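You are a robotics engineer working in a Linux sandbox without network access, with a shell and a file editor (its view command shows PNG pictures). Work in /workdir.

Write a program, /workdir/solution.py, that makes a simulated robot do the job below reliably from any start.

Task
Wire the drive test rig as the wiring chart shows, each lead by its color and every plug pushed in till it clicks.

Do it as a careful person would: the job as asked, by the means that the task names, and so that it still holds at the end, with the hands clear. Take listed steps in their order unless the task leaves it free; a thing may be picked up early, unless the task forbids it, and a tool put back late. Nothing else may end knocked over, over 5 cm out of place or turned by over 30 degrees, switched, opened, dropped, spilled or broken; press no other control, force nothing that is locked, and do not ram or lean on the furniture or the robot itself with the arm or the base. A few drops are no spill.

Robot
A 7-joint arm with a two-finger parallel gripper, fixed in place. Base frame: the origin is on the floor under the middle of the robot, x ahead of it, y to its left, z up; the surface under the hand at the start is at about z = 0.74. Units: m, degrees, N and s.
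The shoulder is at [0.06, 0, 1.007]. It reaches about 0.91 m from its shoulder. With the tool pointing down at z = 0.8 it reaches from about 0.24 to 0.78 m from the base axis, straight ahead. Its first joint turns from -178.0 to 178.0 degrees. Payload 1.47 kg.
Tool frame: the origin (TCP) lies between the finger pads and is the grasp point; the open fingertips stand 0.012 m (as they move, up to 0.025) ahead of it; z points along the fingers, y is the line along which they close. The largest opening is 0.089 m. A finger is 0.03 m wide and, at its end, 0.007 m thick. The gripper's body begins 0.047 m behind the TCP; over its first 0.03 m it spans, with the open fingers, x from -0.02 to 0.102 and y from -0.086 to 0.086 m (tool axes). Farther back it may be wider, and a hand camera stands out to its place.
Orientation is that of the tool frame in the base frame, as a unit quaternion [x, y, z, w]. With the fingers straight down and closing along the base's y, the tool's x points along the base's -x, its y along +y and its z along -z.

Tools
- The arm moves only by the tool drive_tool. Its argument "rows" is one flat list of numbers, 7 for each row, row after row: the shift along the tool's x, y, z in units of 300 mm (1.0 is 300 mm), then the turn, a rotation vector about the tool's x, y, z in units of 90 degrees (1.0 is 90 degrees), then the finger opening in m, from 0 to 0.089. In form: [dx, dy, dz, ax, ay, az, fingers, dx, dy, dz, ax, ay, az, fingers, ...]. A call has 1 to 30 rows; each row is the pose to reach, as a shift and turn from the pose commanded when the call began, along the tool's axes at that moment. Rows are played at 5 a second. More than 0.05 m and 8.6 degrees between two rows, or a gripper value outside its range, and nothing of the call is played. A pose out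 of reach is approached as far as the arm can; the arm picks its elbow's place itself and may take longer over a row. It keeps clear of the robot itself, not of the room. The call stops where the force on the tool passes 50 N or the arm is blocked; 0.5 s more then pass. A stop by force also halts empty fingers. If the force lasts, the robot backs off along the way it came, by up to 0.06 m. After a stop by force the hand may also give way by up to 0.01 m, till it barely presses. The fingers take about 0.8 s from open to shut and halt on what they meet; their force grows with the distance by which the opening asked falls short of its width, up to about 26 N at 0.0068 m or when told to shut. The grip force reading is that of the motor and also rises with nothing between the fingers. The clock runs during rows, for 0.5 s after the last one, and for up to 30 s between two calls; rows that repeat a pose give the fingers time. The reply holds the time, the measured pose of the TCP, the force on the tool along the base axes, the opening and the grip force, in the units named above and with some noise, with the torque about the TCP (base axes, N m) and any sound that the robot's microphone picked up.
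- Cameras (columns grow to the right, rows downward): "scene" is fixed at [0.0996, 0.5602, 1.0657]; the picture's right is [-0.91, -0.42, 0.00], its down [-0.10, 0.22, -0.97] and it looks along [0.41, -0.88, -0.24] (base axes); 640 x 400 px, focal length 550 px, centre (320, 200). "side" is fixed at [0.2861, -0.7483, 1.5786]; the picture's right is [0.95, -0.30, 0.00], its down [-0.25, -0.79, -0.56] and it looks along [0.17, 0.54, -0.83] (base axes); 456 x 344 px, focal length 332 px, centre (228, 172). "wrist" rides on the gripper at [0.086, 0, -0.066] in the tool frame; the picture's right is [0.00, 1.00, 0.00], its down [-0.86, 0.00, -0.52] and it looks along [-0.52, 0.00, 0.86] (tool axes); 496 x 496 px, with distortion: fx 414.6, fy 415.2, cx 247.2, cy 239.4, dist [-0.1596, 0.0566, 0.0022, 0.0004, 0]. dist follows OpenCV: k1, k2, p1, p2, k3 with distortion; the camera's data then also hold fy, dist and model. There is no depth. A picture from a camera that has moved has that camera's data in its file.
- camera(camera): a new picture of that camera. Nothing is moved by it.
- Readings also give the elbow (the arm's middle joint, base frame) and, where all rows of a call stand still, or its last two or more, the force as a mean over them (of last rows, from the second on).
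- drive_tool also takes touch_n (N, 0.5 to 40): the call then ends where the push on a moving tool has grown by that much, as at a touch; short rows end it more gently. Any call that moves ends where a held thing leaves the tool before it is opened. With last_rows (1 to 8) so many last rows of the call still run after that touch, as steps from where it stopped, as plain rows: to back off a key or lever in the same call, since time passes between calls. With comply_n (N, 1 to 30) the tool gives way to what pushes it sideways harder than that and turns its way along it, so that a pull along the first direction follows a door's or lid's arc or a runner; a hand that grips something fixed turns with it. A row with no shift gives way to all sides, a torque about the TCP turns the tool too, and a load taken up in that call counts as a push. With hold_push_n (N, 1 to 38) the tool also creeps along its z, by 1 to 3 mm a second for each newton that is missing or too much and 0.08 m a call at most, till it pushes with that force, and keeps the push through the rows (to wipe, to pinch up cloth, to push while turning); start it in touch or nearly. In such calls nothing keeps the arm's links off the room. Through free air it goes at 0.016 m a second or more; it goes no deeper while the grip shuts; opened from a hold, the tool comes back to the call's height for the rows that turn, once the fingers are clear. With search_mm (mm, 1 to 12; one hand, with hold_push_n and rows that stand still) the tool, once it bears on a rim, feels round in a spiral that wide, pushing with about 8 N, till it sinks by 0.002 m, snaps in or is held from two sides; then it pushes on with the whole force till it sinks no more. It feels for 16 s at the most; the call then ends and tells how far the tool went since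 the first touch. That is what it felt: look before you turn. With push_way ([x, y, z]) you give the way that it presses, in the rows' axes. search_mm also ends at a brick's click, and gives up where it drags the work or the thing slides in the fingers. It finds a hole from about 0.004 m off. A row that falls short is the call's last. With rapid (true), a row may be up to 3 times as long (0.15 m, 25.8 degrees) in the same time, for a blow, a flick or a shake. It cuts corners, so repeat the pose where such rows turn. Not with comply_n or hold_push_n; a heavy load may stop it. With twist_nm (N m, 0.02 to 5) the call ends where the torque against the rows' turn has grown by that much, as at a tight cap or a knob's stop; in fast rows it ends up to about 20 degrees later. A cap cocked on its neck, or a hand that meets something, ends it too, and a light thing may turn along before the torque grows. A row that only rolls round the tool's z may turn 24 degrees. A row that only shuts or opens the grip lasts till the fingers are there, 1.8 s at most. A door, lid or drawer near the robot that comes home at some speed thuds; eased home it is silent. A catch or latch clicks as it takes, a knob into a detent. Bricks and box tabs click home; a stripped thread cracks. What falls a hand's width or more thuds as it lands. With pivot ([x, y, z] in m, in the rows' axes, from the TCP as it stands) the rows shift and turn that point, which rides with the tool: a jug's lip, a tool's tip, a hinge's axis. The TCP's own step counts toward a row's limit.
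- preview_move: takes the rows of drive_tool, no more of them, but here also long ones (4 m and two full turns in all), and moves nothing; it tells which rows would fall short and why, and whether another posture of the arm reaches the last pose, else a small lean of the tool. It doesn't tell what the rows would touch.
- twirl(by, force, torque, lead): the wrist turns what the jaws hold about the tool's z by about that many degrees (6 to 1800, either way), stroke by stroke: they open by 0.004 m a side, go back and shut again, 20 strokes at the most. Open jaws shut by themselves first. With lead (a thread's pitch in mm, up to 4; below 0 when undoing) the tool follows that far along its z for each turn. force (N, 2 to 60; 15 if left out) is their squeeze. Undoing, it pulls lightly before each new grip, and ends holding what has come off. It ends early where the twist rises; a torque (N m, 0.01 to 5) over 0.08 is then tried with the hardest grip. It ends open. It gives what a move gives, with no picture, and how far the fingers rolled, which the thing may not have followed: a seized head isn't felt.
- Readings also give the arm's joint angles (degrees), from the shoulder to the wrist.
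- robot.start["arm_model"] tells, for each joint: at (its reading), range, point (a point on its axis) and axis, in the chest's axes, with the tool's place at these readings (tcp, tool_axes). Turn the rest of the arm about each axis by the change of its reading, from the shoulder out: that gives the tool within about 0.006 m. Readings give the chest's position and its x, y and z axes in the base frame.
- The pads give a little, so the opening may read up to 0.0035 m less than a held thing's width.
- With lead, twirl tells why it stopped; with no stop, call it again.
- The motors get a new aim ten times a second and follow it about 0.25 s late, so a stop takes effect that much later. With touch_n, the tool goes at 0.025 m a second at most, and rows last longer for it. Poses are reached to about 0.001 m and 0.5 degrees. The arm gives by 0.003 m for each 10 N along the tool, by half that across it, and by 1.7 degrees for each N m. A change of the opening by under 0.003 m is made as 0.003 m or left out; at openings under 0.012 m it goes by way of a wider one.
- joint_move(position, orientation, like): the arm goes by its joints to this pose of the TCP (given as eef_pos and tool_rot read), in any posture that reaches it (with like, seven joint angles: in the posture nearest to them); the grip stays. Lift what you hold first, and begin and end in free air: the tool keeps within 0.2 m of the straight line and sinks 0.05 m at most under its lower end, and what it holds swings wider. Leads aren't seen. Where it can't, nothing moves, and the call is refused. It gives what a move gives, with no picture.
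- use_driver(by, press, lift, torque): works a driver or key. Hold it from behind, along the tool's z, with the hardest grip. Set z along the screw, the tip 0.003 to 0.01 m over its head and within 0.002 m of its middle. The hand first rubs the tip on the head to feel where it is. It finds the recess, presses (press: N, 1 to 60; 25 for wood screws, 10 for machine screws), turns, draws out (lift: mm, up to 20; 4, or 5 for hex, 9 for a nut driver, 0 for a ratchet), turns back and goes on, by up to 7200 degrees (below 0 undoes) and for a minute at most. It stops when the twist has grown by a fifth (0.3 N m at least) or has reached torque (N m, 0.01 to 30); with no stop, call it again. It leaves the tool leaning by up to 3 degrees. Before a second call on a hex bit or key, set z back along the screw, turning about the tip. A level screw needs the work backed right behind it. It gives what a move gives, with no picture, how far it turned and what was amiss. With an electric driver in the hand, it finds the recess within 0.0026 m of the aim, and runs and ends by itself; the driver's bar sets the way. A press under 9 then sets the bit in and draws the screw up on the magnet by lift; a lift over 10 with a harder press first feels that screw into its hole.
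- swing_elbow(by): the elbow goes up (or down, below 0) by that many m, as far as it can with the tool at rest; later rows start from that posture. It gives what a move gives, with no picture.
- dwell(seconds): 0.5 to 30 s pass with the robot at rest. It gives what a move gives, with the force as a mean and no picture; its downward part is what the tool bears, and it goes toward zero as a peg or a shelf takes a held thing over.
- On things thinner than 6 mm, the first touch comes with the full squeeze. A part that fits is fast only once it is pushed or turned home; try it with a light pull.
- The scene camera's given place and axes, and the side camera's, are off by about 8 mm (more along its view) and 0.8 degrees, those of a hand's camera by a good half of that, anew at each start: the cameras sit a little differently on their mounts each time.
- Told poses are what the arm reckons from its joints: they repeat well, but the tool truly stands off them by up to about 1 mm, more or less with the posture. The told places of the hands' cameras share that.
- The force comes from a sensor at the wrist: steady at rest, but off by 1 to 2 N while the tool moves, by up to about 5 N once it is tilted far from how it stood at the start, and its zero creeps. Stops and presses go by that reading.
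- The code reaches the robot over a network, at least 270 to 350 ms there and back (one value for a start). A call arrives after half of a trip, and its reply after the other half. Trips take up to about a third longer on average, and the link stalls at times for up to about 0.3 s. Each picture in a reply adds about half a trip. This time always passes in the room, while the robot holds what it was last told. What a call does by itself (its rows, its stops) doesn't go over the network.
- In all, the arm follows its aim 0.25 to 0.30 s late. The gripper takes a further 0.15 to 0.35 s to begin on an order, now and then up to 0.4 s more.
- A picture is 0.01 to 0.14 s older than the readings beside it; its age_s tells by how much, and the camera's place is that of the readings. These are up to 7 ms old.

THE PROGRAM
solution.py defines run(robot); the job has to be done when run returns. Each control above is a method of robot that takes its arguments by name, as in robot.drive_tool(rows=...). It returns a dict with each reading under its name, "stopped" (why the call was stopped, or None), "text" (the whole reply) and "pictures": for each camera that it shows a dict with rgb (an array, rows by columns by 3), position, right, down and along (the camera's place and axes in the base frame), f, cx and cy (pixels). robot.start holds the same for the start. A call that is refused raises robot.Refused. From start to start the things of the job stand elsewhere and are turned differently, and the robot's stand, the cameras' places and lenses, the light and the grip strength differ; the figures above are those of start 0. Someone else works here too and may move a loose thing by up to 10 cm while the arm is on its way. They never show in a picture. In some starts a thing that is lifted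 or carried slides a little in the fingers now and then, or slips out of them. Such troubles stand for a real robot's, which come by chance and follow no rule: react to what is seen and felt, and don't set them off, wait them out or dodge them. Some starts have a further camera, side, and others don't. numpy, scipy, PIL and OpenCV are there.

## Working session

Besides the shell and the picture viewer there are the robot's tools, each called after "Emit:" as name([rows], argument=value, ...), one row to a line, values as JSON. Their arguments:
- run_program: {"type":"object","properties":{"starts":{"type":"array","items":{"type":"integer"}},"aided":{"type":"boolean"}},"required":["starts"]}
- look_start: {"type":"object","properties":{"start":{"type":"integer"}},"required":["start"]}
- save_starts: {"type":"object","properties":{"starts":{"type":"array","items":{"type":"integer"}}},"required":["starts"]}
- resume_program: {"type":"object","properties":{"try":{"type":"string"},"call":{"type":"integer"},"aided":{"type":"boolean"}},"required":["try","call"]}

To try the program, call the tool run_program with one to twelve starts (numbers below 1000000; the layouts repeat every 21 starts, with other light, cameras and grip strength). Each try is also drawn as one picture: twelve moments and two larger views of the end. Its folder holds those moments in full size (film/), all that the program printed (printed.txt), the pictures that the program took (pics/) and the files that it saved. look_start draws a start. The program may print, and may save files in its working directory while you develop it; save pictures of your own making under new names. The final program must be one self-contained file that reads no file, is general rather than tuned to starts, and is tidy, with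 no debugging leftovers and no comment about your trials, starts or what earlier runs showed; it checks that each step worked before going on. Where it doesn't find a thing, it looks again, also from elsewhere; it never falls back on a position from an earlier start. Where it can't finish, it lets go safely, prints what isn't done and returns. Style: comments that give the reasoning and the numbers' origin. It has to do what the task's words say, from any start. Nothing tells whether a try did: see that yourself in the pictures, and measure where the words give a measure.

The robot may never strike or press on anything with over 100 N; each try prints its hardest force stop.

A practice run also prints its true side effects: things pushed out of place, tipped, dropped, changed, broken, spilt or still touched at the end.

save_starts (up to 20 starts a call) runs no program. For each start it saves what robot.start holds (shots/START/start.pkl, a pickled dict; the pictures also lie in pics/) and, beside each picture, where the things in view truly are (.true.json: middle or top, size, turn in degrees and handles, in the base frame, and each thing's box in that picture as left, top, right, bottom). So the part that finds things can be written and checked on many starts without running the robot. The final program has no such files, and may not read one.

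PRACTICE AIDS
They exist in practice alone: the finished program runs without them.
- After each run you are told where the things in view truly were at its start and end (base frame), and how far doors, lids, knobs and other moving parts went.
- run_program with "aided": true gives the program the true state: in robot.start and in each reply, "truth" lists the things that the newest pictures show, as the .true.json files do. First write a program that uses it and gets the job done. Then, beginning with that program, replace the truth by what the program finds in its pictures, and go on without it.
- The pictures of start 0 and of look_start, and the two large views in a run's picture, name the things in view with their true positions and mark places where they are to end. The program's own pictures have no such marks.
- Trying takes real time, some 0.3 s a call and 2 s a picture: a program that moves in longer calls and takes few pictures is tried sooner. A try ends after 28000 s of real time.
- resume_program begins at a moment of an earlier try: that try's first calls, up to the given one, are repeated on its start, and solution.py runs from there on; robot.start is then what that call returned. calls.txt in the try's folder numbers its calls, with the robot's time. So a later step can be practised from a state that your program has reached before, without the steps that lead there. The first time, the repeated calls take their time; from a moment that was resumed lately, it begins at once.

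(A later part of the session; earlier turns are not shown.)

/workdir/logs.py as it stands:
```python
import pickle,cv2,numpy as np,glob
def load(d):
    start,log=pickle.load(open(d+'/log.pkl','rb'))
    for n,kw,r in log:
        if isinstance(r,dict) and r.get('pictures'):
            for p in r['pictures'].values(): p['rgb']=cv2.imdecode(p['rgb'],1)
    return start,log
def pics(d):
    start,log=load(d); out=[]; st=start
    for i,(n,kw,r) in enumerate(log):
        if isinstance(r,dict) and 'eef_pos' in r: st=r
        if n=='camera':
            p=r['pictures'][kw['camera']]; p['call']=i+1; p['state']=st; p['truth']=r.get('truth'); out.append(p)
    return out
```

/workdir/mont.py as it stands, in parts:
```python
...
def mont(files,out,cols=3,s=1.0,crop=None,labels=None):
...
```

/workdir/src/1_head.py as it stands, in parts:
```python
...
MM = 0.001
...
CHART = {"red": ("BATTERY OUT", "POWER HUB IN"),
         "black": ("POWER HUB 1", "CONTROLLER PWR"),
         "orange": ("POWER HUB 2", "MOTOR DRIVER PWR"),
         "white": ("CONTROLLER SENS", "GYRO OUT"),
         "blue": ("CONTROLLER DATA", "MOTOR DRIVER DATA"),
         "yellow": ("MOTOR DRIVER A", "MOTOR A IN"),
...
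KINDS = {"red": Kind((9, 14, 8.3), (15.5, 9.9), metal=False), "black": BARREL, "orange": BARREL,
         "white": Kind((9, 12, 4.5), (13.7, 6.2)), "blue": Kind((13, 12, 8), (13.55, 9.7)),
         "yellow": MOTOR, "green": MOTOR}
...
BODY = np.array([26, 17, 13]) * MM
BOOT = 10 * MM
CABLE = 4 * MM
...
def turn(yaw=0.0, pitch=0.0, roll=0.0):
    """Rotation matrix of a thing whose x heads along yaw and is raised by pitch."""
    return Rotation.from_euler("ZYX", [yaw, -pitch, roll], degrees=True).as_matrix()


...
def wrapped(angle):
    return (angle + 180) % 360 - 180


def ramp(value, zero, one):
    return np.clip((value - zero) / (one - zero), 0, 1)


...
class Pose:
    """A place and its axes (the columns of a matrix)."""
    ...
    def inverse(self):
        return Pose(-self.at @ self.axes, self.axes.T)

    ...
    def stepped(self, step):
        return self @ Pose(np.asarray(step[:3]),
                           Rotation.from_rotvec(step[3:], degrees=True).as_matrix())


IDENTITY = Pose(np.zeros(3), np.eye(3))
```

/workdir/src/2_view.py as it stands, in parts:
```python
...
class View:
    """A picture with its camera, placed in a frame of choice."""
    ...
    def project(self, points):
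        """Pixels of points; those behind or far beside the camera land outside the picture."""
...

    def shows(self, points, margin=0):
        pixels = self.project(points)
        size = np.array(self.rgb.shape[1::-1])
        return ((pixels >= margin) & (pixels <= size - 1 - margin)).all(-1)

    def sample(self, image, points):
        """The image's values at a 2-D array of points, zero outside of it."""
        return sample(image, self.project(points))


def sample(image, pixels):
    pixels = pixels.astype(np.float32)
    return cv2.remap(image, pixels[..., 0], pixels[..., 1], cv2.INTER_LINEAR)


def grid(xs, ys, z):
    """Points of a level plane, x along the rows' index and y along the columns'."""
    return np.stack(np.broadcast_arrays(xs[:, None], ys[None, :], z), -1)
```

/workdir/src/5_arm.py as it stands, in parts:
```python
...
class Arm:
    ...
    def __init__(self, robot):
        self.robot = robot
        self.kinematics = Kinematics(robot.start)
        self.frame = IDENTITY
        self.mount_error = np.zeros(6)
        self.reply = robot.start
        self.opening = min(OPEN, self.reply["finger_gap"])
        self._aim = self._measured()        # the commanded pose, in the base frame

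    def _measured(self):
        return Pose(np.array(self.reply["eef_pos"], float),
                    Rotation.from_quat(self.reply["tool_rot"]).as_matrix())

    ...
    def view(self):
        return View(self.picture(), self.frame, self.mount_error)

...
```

View /workdir/v/a.png

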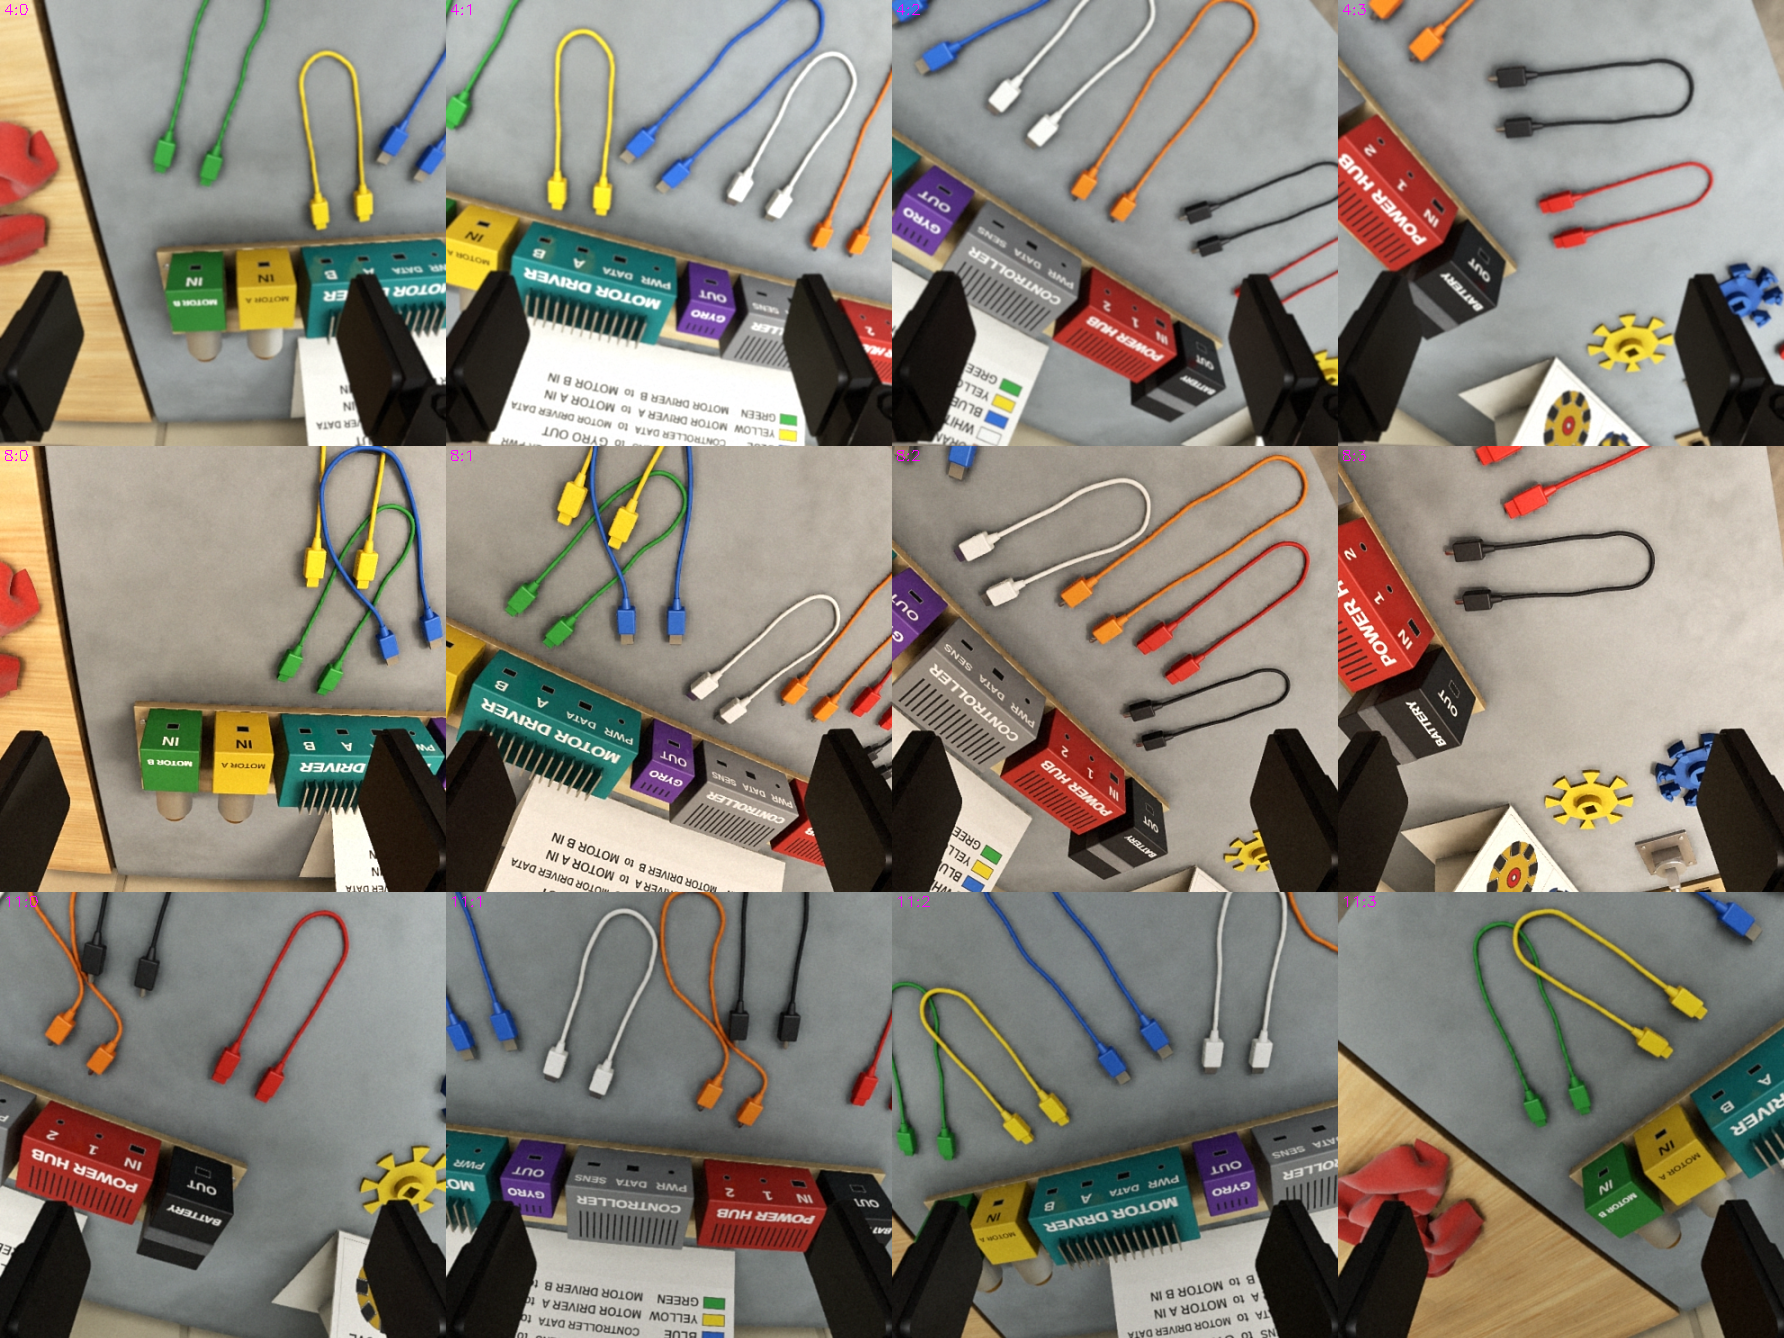

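View /workdir/v/b.png

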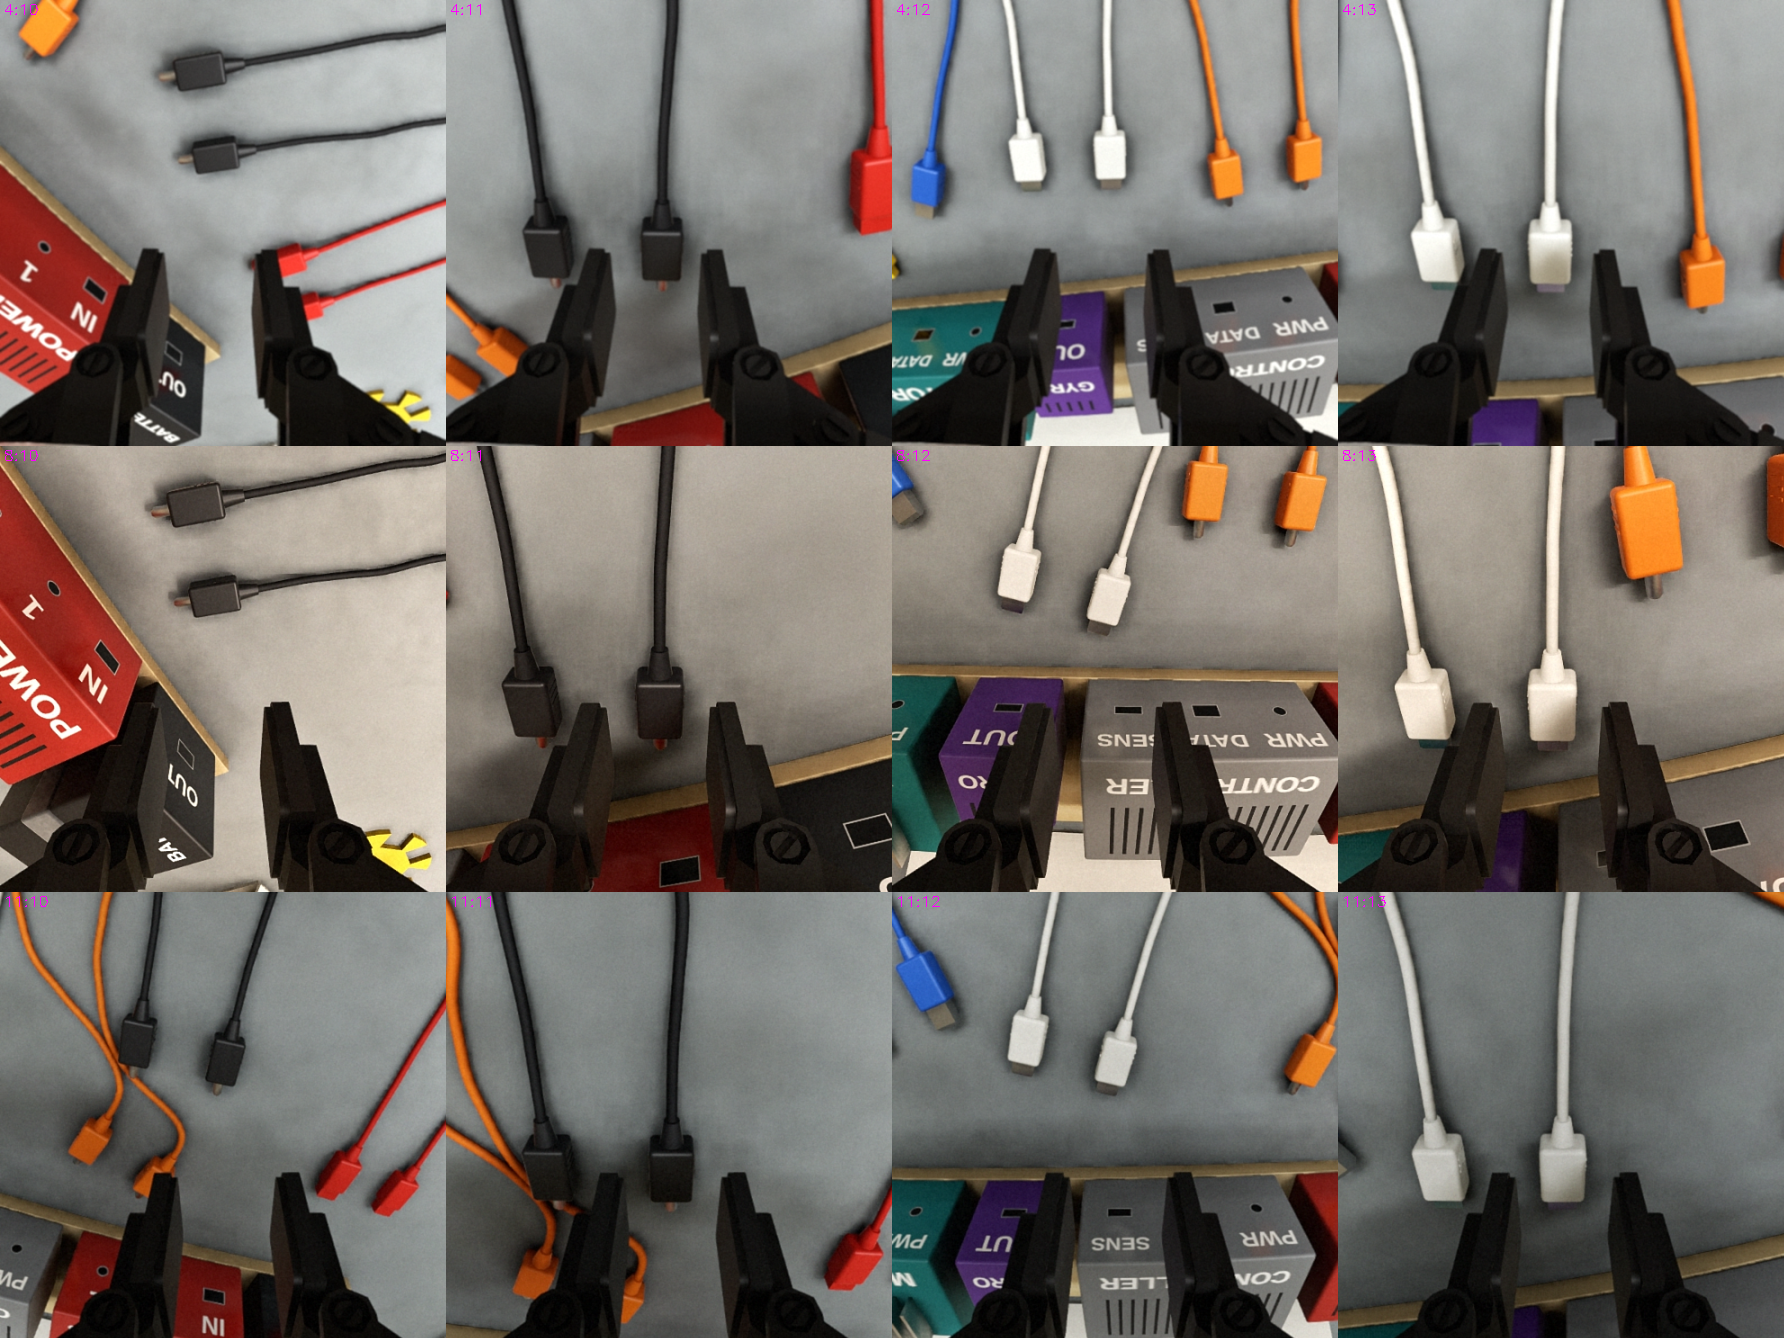

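```bash
cd /workdir && cat > build.sh <<'E'
#!/bin/bash
# usage: build.sh [extra files]   -> solution.py
cat src/1_head.py src/2_view.py src/3_rig.py src/4_plugs.py src/5_arm.py src/6_job.py "$@" > solution.py
E
chmod +x build.sh; touch src/4_plugs.py
cat > lib.py <<'E'
import numpy as np,re,pickle,json,glob
for f in ('1_head','2_view','3_rig','4_plugs','5_arm','6_job'):
    exec(compile(open(f'/workdir/src/{f}.py').read(),f'/workdir/src/{f}.py','exec'))
from logs import load,pics
from mont import mont
np.set_printoptions(precision=3,suppress=True,linewidth=170)
def cal008(s):
    t=open(f'runs/008_start{s}/printed.txt').read()
    l=[x for x in t.split('\n') if x.startswith('fine')][0]
    n=[float(x) for x in re.findall(r'-?\d+\.?\d*(?:e-?\d+)?',l)]
    return Pose(np.array(n[:3]),turn(n[3])),np.array(n[4:10])
E
cat > t_col.py <<'E'
from lib import *
import collections
D=collections.defaultdict(list)
for s in range(44):
    try: st=pickle.load(open(f'shots/{s}/start.pkl','rb'))
    except: continue
    p=st['pictures']['wrist']; v=View(p)
    rgb=cv2.GaussianBlur(v.rgb.astype(np.float32),(0,0),0.8)
    h,sat,val=cv2.split(cv2.cvtColor(rgb,cv2.COLOR_RGB2HSV))
    m=(sat<0.25)&(val>60); m[270:]=0
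    b=np.median(rgb[m],0)
    wb=rgb/b*b.mean()
    h,sat,val=cv2.split(cv2.cvtColor(wb.astype(np.float32),cv2.COLOR_RGB2HSV))
    viv=(sat>0.5)&(val>60); viv=cv2.erode(viv.astype(np.uint8),np.ones((5,5)))>0
    out=[]
    for n,(a,c) in dict(r=(-20,12),o=(12,38),y=(38,75),g=(90,160),b=(200,240)).items():
        hh=wrapped(h) if n=='r' else h
        k=viv&(hh>a)&(hh<c); k[250:]=0
        out.append(f'{n}:{np.median(hh[k]):5.1f} s{np.median(sat[k]):.2f} v{np.median(val[k])/b.mean():.2f}' if k.sum()>40 else ' '*19)
    print(s,b.round(),*out)
E
python t_col.py
```

```text
0 [156. 145. 137.] r:  3.5 s0.78 v1.04                     y: 51.1 s0.76 v1.42                     b:220.2 s0.61 v1.20
1 [142. 137. 128.]                                                                                 b:220.2 s0.71 v1.06
2 [150. 148. 147.] r:  3.9 s0.73 v1.24 o: 28.2 s0.54 v0.90 y: 50.8 s0.82 v1.59 g:121.1 s0.60 v1.05 b:219.5 s0.74 v1.33
3 [142. 136. 126.]                                                                                                    
4 [170. 174. 172.]                                         y: 52.5 s0.82 v1.49                     b:219.5 s0.74 v1.24
5 [128. 128. 127.]                                         y: 50.6 s0.81 v1.67 g:122.2 s0.61 v1.08 b:219.0 s0.74 v1.50
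6 [149. 142. 137.] r:  2.1 s0.80 v1.26 o: 28.8 s0.84 v1.40                                                            
7 [127. 132. 133.]                     o: 24.5 s0.84 v1.41 y: 50.0 s0.84 v1.65 g:122.8 s0.63 v1.10 b:220.0 s0.77 v1.27
8 [155. 146. 132.] r:  4.3 s0.73 v1.25 o: 28.8 s0.55 v0.96 y: 52.9 s0.76 v1.61 g:121.3 s0.60 v1.07                    
9 [128. 118. 106.] r:  3.3 s0.74 v1.11 o: 30.0 s0.83 v1.72 y: 51.0 s0.83 v1.56                     b:221.5 s0.75 v1.45
10 [149. 143. 141.] r:  3.2 s0.83 v1.40 o: 26.5 s0.78 v1.45                                                            
11 [127. 129. 122.]                     o: 22.8 s0.79 v1.44                                                            
12 [139. 139. 135.] r:  3.3 s0.83 v1.42 o: 26.6 s0.86 v1.53 y: 49.9 s0.76 v1.63                                        
13 [131. 126. 123.]                                         y: 53.6 s0.84 v1.63 g:122.8 s0.63 v1.08                    
14 [127. 135. 138.] r:  3.2 s0.75 v1.28 o: 28.1 s0.54 v1.03 y: 48.1 s0.82 v1.83 g:122.8 s0.60 v1.14                    
15 [142. 143. 137.]                     o: 30.5 s0.83 v1.64 y: 51.6 s0.83 v1.64 g:120.5 s0.61 v1.01 b:220.5 s0.75 v1.39
16 [132. 130. 130.]                     o: 29.7 s0.75 v1.56                                                            
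17 [117. 122. 125.]                     o: 24.4 s0.80 v1.54                                         b:218.9 s0.74 v1.34
18 [161. 158. 161.]                     o: 29.4 s0.81 v1.54 y: 54.9 s0.77 v1.58 g:122.1 s0.60 v1.15 b:219.3 s0.75 v1.35
19 [152. 143. 133.] r:  3.4 s0.83 v1.15                                                             b:221.5 s0.75 v1.14
20 [155. 156. 155.]                     o: 30.1 s0.83 v1.56                                                            
21 [161. 157. 147.]                     o: 27.2 s0.86 v1.40 y: 52.2 s0.83 v1.47 g:121.2 s0.60 v1.07 b:219.1 s0.75 v1.27
22 [166. 161. 148.] r:  3.3 s0.82 v1.24 o: 32.0 s0.82 v1.52                                                            
23 [149. 141. 138.] r:  3.7 s0.73 v1.25 o: 28.6 s0.54 v0.99 y: 50.5 s0.82 v1.60 g:121.6 s0.61 v1.04 b:219.0 s0.73 v1.36
42 [126. 123. 117.]                     o: 32.3 s0.52 v0.69                                                            
43 [141. 139. 128.]                     o: 31.0 s0.54 v0.73 y: 49.5 s0.77 v1.42                                        
```

```bash
cd /workdir && cat > src/4_plugs.py <<'E'
# ---------------------------------------------------------------------------------------------
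# Finding plugs
# ---------------------------------------------------------------------------------------------

# Hue and how far it may stray, once the picture is balanced on the grey bench.
HUES = {"red": (1, 13), "orange": (27, 13), "yellow": (54, 14), "green": (122, 30),
        "blue": (220, 22)}


def box(xs, ys, zs):
    return np.array([[x, y, z] for x in xs for y in ys for z in zs], float)


RIG_BLOCK = box((-5, 100), (58, -723), (0, 80)) * MM        # the modules on their board


def fingertip(opening):
    """How far the fingertips stand ahead of the TCP; they swing on an arc as they shut."""
    return np.interp(opening, [0, 0.017, 0.03, 0.05, 0.089], [24.3, 25.3, 24.9, 23.1, 12.3]) * MM


def finger_shapes(opening):
    """Convex parts of both fingers, as points in the tool frame."""
    inner, tip = opening / 2 / MM, fingertip(opening) / MM
    pad = box((-15, 15), (inner, inner + 7), (tip, tip - 50))
    knuckle = box((-15, 15), (inner, inner + 14), (tip - 17, tip - 50))
    link = np.vstack([box((-15, 15), (inner + 2, inner + 24), (tip - 40,)),
                      box((-20, 20), (15, 75), (-50,))])
    return [part * [MM, side * MM, MM] for part in (pad, knuckle, link) for side in (1, -1)]


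class Sight:
    """A view of the bench, sorted pixel by pixel into the leads' colours and bare bench.

    What is neither (the rig, the fingers, other things) speaks neither for a plug nor against.
    """

    def __init__(self, view, tool, opening):
        self.view = view
        rgb = cv2.GaussianBlur(view.rgb.astype(np.float32), (0, 0), 0.7)
        hidden = np.zeros(rgb.shape[:2], np.uint8)
        for part in finger_shapes(opening):
            outline = cv2.convexHull(view.project(tool(part)).astype(np.float32))
            cv2.fillConvexPoly(hidden, np.rint(outline).astype(np.int32), 1)
        self.open = 1 - cv2.dilate(hidden, np.ones((5, 5))).astype(np.float32)
        # A ray that passes the rig's front above the bench ends on the rig or behind it.
        rays = view.rays()
        reach = view.pose.at[2] / np.maximum(-rays[..., 2], 1e-3)
        self.open *= view.pose.at[0] + reach * rays[..., 0] < RIG_BLOCK[:, 0].min()

        _, saturation, value = cv2.split(cv2.cvtColor(rgb, cv2.COLOR_RGB2HSV))
        grey = (self.open > 0) & (saturation < 0.3) & (value > 40)
        cast = np.median(rgb[grey], axis=0) if grey.any() else np.ones(3, np.float32)
        rgb *= cast.mean() / cast
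        hue, saturation, value = cv2.split(cv2.cvtColor(rgb, cv2.COLOR_RGB2HSV))
        level = self._bench_level(rgb.mean(-1), grey, 0.07 / view.pose.at[2] * view.focal[0])
        lightness = value / level
        vivid = ramp(saturation, 0.2, 0.6) * ramp(lightness, 0.3, 0.5)
        self.shares = {colour: vivid * ramp(abs(wrapped(hue - middle)), stray + 3, stray - 3)
                       for colour, (middle, stray) in HUES.items()}
        pale = ramp(saturation, 0.3, 0.15)
        self.shares["white"] = ramp(lightness, 1.05, 1.35) * pale
        self.shares["black"] = ramp(lightness, 0.7, 0.4) * (1 - vivid)
        self.bench = np.clip(1 - vivid - self.shares["white"] - self.shares["black"], 0, 1)
        self.bench *= self.open
        for share in self.shares.values():
            share *= self.open

    @staticmethod
    def _bench_level(brightness, grey, window):
        """The bench's brightness round each pixel: the median of the grey ones in a window."""
        step = max(1, int(window / 15))
        known = np.pad(np.where(grey, brightness, np.nan)[::step, ::step], 7,
                       constant_values=np.nan)
        ranked = np.sort(sliding_window_view(known, (15, 15)).reshape(*grey[::step, ::step].shape, -1))
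        count = np.isfinite(ranked).sum(-1)
        level = np.take_along_axis(ranked, count[..., None] // 2, -1)[..., 0]
        level[count < 10] = np.median(brightness[grey]) if grey.any() else 128
        return cv2.resize(level, grey.shape[::-1], interpolation=cv2.INTER_LINEAR)


def plug_shapes(colour):
    """Convex parts of a plug (body, boot, nose, first bit of cable), x toward its nose."""
    half, corner = BODY / 2, 0.8 * MM       # the edges are rounded
    body = np.vstack([box(*np.outer(half - corner * (1 - axis), [1, -1])) for axis in np.eye(3)])
    angles = np.radians(np.arange(0, 360, 30))

    def rod(*rings):
        return np.vstack([np.c_[0 * angles + x, np.cos(angles) * width / 2,
                                np.sin(angles) * width / 2] for x, width in rings])

    length, width, height = np.array(KINDS[colour].nose) * MM
    nose = (rod((half[0], width), (half[0] + length, width)) if KINDS[colour].round else
            box((half[0], half[0] + length), (width / 2, -width / 2), (height / 2, -height / 2)))
    end = -half[0] - BOOT
    return (body, rod((-half[0], 8.4 * MM), (end, 6 * MM)), nose,
            rod((end, CABLE), (end - 12 * MM, CABLE)))


class Patch:
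    """A level square of a sight round a point, onto which a plug's outline can be cast."""

    def __init__(self, sight, colour, centre, half=45 * MM, cell=MM):
        steps = np.arange(-half, half + cell / 2, cell)
        points = grid(centre[0] + steps, centre[1] + steps, centre[2])
        self.own = sight.view.sample(sight.shares[colour], points)
        self.bench = sight.view.sample(sight.bench, points)
        self.cells = points[..., :2]
        self.height, self.eye = centre[2], sight.view.pose.at
        self.shapes, self.metal = plug_shapes(colour), KINDS[colour].metal
        self.blur = 3 * np.linalg.norm(self.eye - centre) / sight.view.focal[0]     # 3 px

    def distances(self, pose, cells):
        """How far cells lie outside the coloured outline, the metal nose and the cable."""
        parts = []
        for shape in self.shapes:
            ray = pose(shape) - self.eye
            cast = ray[:, :2] * ((self.height - self.eye[2]) / ray[:, 2:]) + self.eye[:2]
            hull = cast[cv2.convexHull(cast.astype(np.float32), returnPoints=False)[:, 0]]
            edges = np.roll(hull, -1, axis=0) - hull
            normals = edges[:, ::-1] * [1, -1] / np.linalg.norm(edges, axis=1, keepdims=True)
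            parts.append((cells @ normals.T - (hull * normals).sum(1)).max(-1))
        body, boot, nose, cable = parts
        solid = np.minimum(body, boot)
        return (solid if self.metal else np.minimum(solid, nose)), nose, cable

    def template(self, pose, cells):
        """+1 where a plug there shows its colour, -1 in a ring round it, 0 where either may be."""
        solid, nose, cable = self.distances(pose, cells)
        ring = (solid > MM) & (solid < 6 * MM) & (nose > MM) & (cable > 3 * MM)
        return np.where((solid < 0) | (cable < 0), 1.0, -1.0 * ring).astype(np.float32)


@dataclass(frozen=True)
class Plug:
    colour: str
    pose: Pose      # of the body's middle, x toward the nose
    match: float    # 1 where the pictures show just its outline


def lying_at(xy, yaw):
    return Pose(np.array([*xy[:2], BODY[2] / 2]), turn(yaw))


def match_plug(sight, colour, point):
    """The best of all headings and of the places within 9 mm of a point, for a lying plug."""
    patch, reach = Patch(sight, colour, np.r_[point[:2], BODY[2] / 2], half=47 * MM), 9
    evidence = patch.own - patch.bench
    best = Plug(colour, IDENTITY, -1.0)
    for yaw in range(-180, 180, 10):
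        template = patch.template(lying_at(point, yaw), patch.cells[reach:-reach, reach:-reach])
        scores = cv2.matchTemplate(evidence, template / abs(template).sum(), cv2.TM_CCORR)
        if scores.max() > best.match:
            shift = np.array(np.unravel_index(scores.argmax(), scores.shape)) - reach
            best = Plug(colour, lying_at(point[:2] + shift * MM, yaw), scores.max())
    return best


def fit_plug(sights, plug, spread):
    """Refine a plug's pose on its outline.

    `spread` is how far it may well be off, along and about its own axes; 0 keeps that fixed.
    """
    spread = np.asarray(spread, float)
    free = spread > 0
    patches = [Patch(sight, plug.colour, plug.pose.at, cell=0.7 * MM) for sight in sights]
    x = np.zeros(free.sum())

    def pose_of(x):
        step = np.zeros(6)
        step[free] = x * spread[free]
        return plug.pose.stepped(step)

    for width in (3 * MM, 0):       # first a soft outline, which pulls from farther off
        bands = []
        for patch in patches:
            solid, nose, cable = patch.distances(pose_of(x), patch.cells)
            band = (abs(solid) < 2 * MM + width) & (cable > 2 * MM) & (patch.own + patch.bench > 0.5)
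            if patch.metal:
                band &= (nose > 1.5 * MM) | (solid < 0)
            own, bench = patch.own[band], patch.bench[band]
            bands.append((patch, patch.cells[band], own / (own + bench)))

        def residuals(x):       # neighbouring cells are alike, so each counts for less than one
            return np.concatenate([x] + [
                0.5 + 0.5 * np.tanh(-2 * patch.distances(pose_of(x), cells)[0]
                                    / (patch.blur + width)) - own for patch, cells, own in bands])

        x = least_squares(residuals, x, diff_step=None, xtol=1e-3, ftol=1e-3, max_nfev=15,
                          loss="soft_l1", f_scale=0.5).x
    pose = pose_of(x)
    templates = [patch.template(pose, patch.cells) for patch in patches]
    match = np.mean([(template * (patch.own - patch.bench)).sum() / abs(template).sum()
                     for patch, template in zip(patches, templates)])
    return Plug(plug.colour, pose, match)


def find_plugs(sight, colour):
    """The plugs of a colour that lie on the bench in a sight, the best matched first."""
    cell = 1.5 * MM
    eye = sight.view.pose.at
    reach = np.arange(-0.3, 0.3, cell)
    points = grid(np.arange(-0.42, 0, cell), eye[1] + reach, BODY[2] / 2)
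    own = sight.view.sample(sight.shares[colour], points)
    fill = cv2.blur(own, (9, 9))        # a cable fills a third of such a square, a body all
    plugs = []
    for _ in range(5):
        index = np.unravel_index(fill.argmax(), fill.shape)
        if fill[index] < 0.6:
            break
        fill[np.linalg.norm(points - points[index], axis=-1) < 20 * MM] = 0
        plug = match_plug(sight, colour, points[index])
        plugs.append(fit_plug([sight], plug, [5 * MM, 5 * MM, 0, 0, 0, 10]))
    return sorted(plugs, key=lambda plug: -plug.match)


E
python - <<'E'
import re
p='/workdir/src/2_view.py'; t=open(p).read()
t=t.replace('''    def shows(self''','''    def rays(self):
        """Each pixel's line of sight."""
        rows, columns = self.rgb.shape[:2]
        bent = (np.dstack(np.meshgrid(np.arange(columns), np.arange(rows))) - self.centre) / self.focal
        straight = bent
        for _ in range(4):
            r2 = (straight ** 2).sum(-1, keepdims=True)
            straight = bent / (1 + r2 * (self.dist[0] + r2 * self.dist[1]))
        return np.dstack([straight, np.ones((rows, columns))]) @ self.pose.axes.T

    def shows(self''')
open(p,'w').write(t)
p='/workdir/src/1_head.py'; t=open(p).read()
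t=t.replace("import numpy as np\n","import numpy as np\nfrom numpy.lib.stride_tricks import sliding_window_view\n")
open(p,'w').write(t)
E
cat >> lib.py <<'E'
def tool_of(state,rig):
    return rig.inverse @ Pose(np.array(state['eef_pos'],float),Rotation.from_quat(state['tool_rot']).as_matrix())
def sight_of(p,rig,me):
    return Sight(View(p,rig,me),tool_of(p['state'],rig),p['state']['finger_gap'])
PAL=dict(red=(255,0,0),orange=(255,140,0),yellow=(255,255,0),green=(0,200,0),blue=(0,0,255),white=(255,255,255),black=(0,0,0))
def classes(s):
    im=s.bench[...,None]*np.array([128,128,128.]); tot=s.bench.copy()
    for c,v in s.shares.items(): im+=v[...,None]*np.array(PAL[c]); tot+=v
    im+=np.clip(1-tot,0,1)[...,None]*np.array([120,0,120])
    return np.clip(im,0,255).astype(np.uint8)
def draw(im,view,plug,k=1,col=(0,255,255)):
    for sh in plug_shapes(plug.colour)[:3]:
        h=cv2.convexHull(((view.project(plug.pose(sh))+0.5)*k-0.5).astype(np.float32))
        cv2.polylines(im,[np.rint(h*16).astype(np.int32)],True,col,1,cv2.LINE_AA,4)
    u=view.project(plug.pose.at)*k
    cv2.putText(im,'%.2f'%plug.match,(int(u[0])+8,int(u[1])),0,0.45,(255,0,255),1)
def true_plugs(truth,rig):
    out=[]
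    for t in truth or []:
        if t['name'].endswith('plug'):
            c=t['name'].split()[0]; yaw=t['yaw']+90-rig.yaw
            out.append((c,rig.inverse(t['centre'])+turn(yaw)@[{'blue':-1.5,'black':0,'orange':0}.get(c,0.5)*MM,0,0],yaw))
    return out
E
cat > t_plug.py <<'E'
from lib import *
import time,sys
ims=[];lab=[]
for s in map(int,sys.argv[1].split(',')):
    rig,me=cal008(s); P=pics(f'runs/008_start{s}')
    for i in map(int,sys.argv[2].split(',')):
        t=time.time(); si=sight_of(P[i],rig,me); t1=time.time()-t
        im=P[i]['rgb'].copy(); T=true_plugs(P[i]['truth'],rig)
        for c in CHART:
            for pl in find_plugs(si,c):
                draw(im,si.view,pl)
                e=[(np.linalg.norm(at-pl.pose.at),at,yaw) for cc,at,yaw in T if cc==c]
                if e:
                    d,at,yaw=min(e,key=lambda x:x[0]); print(s,i,c,'%.2f'%pl.match,((pl.pose.at-at)@turn(yaw)/MM).round(1),round(wrapped(pl.pose.yaw-yaw),1))
                else: print(s,i,c,'%.2f'%pl.match)
        print('time',t1,time.time()-t)
        ims+=[im,classes(si)];lab+=[f'{s}:{i}']*2
mont(ims,'v/a.png',4,1,labels=lab)
E
python t_plug.py 4,8 1,11,13
```

```text
4 1 orange 0.88 [-0.2  0.4  0.1] 0.8
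4 1 orange 0.88 [-0.2  0.4  0.1] 0.6
4 1 orange 0.87 [-0.3  1.   0.1] 1.0
4 1 orange 0.87 [-0.3  1.   0.1] 0.8
4 1 white 0.72 [0.  1.4 0.1] 4.0
4 1 white 0.65 [0.3 3.3 0.1] 5.4
4 1 blue 0.92 [-0.7 -0.1  0.1] 0.7
4 1 blue 0.91 [-0.5  0.4  0.1] 0.7
4 1 blue 0.90 [-0.4  0.5  0.1] 0.9
4 1 yellow 0.94
4 1 yellow 0.94
4 1 yellow 0.94
4 1 yellow 0.83
4 1 green 0.69
4 1 green 0.69
time 0.13972854614257812 2.864016056060791
4 11 red 0.66 [-1.3 -0.5  0.1] -0.3
4 11 red 0.66 [-1.2 -0.5  0.1] -0.2
4 11 red 0.54 [ 2.4 -1.1  0.1] 175.3
4 11 black 0.88 [-1.6  0.4  0.1] 0.2
4 11 black 0.88 [-1.5  0.4  0.1] 0.2
4 11 black 0.85 [-2.2  0.3  0.1] 0.6
4 11 black 0.85 [-2.3  0.3  0.1] 0.6
4 11 orange 0.24 [-2.6  1.5  0.1] 3.6
time 0.06481552124023438 1.5082495212554932
4 13 orange 0.88 [-1.1  0.   0.1] 0.2
4 13 orange 0.88 [-1.1  0.   0.1] 0.1
4 13 white 0.75 [-0.2  0.5  0.1] -0.2
4 13 white 0.74 [-0.2  0.5  0.1] -0.1
4 13 white 0.73 [-1.1 -1.2  0.1] -3.2
4 13 white 0.73 [-0.5 -1.3  0.1] -3.2
time 0.0662846565246582 0.9566833972930908
8 1 orange 0.88 [-2.6  1.   0.3] 0.6
8 1 orange 0.88 [-2.7  1.   0.3] 0.4
8 1 orange 0.85 [-2.2  1.3  0.3] 0.5
8 1 orange 0.85 [-2.2  1.3  0.3] 0.4
8 1 white 0.61 [-1.8  2.8  0.3] 5.0
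8 1 white 0.57 [-2.2  3.9  0.3] 6.4
8 1 white 0.57 [-2.2  3.7  0.3] 5.6
8 1 blue 0.89 [-1.3  1.9  0.3] -0.6
8 1 blue 0.86 [-1.4  1.9  0.3] -0.9
8 1 blue 0.85 [-1.   1.9  0.3] -0.9
8 1 yellow 0.86
8 1 yellow 0.86
8 1 yellow 0.85
8 1 yellow 0.85
8 1 green 0.86
8 1 green 0.86
8 1 green 0.86
8 1 green 0.86
time 0.0759894847869873 2.5338404178619385
8 11 black 0.81 [-1.2  1.7  0.3] 2.6
8 11 black 0.80 [-0.9  1.6  0.3] 2.2
8 11 black 0.73 [-0.1  0.6  0.3] 1.1
8 11 black 0.69 [1.4 0.8 0.3] 2.9
8 11 black 0.44 [16.3 -1.   0.3] -21.1
time 0.06483340263366699 0.8019506931304932
8 13 black 0.25 [ 107.5 -186.6    0.3] 154.1
8 13 orange 0.82 [-1.1  0.5  0.3] 0.1
8 13 white 0.73 [-0.6 -0.3  0.3] -4.5
8 13 white 0.73 [-0.6 -0.4  0.3] -5.5
8 13 white 0.67 [-1.5 -1.6  0.3] -9.8
8 13 white 0.67 [-1.4 -1.5  0.3] -9.8
time 0.06262421607971191 0.9350392818450928
```

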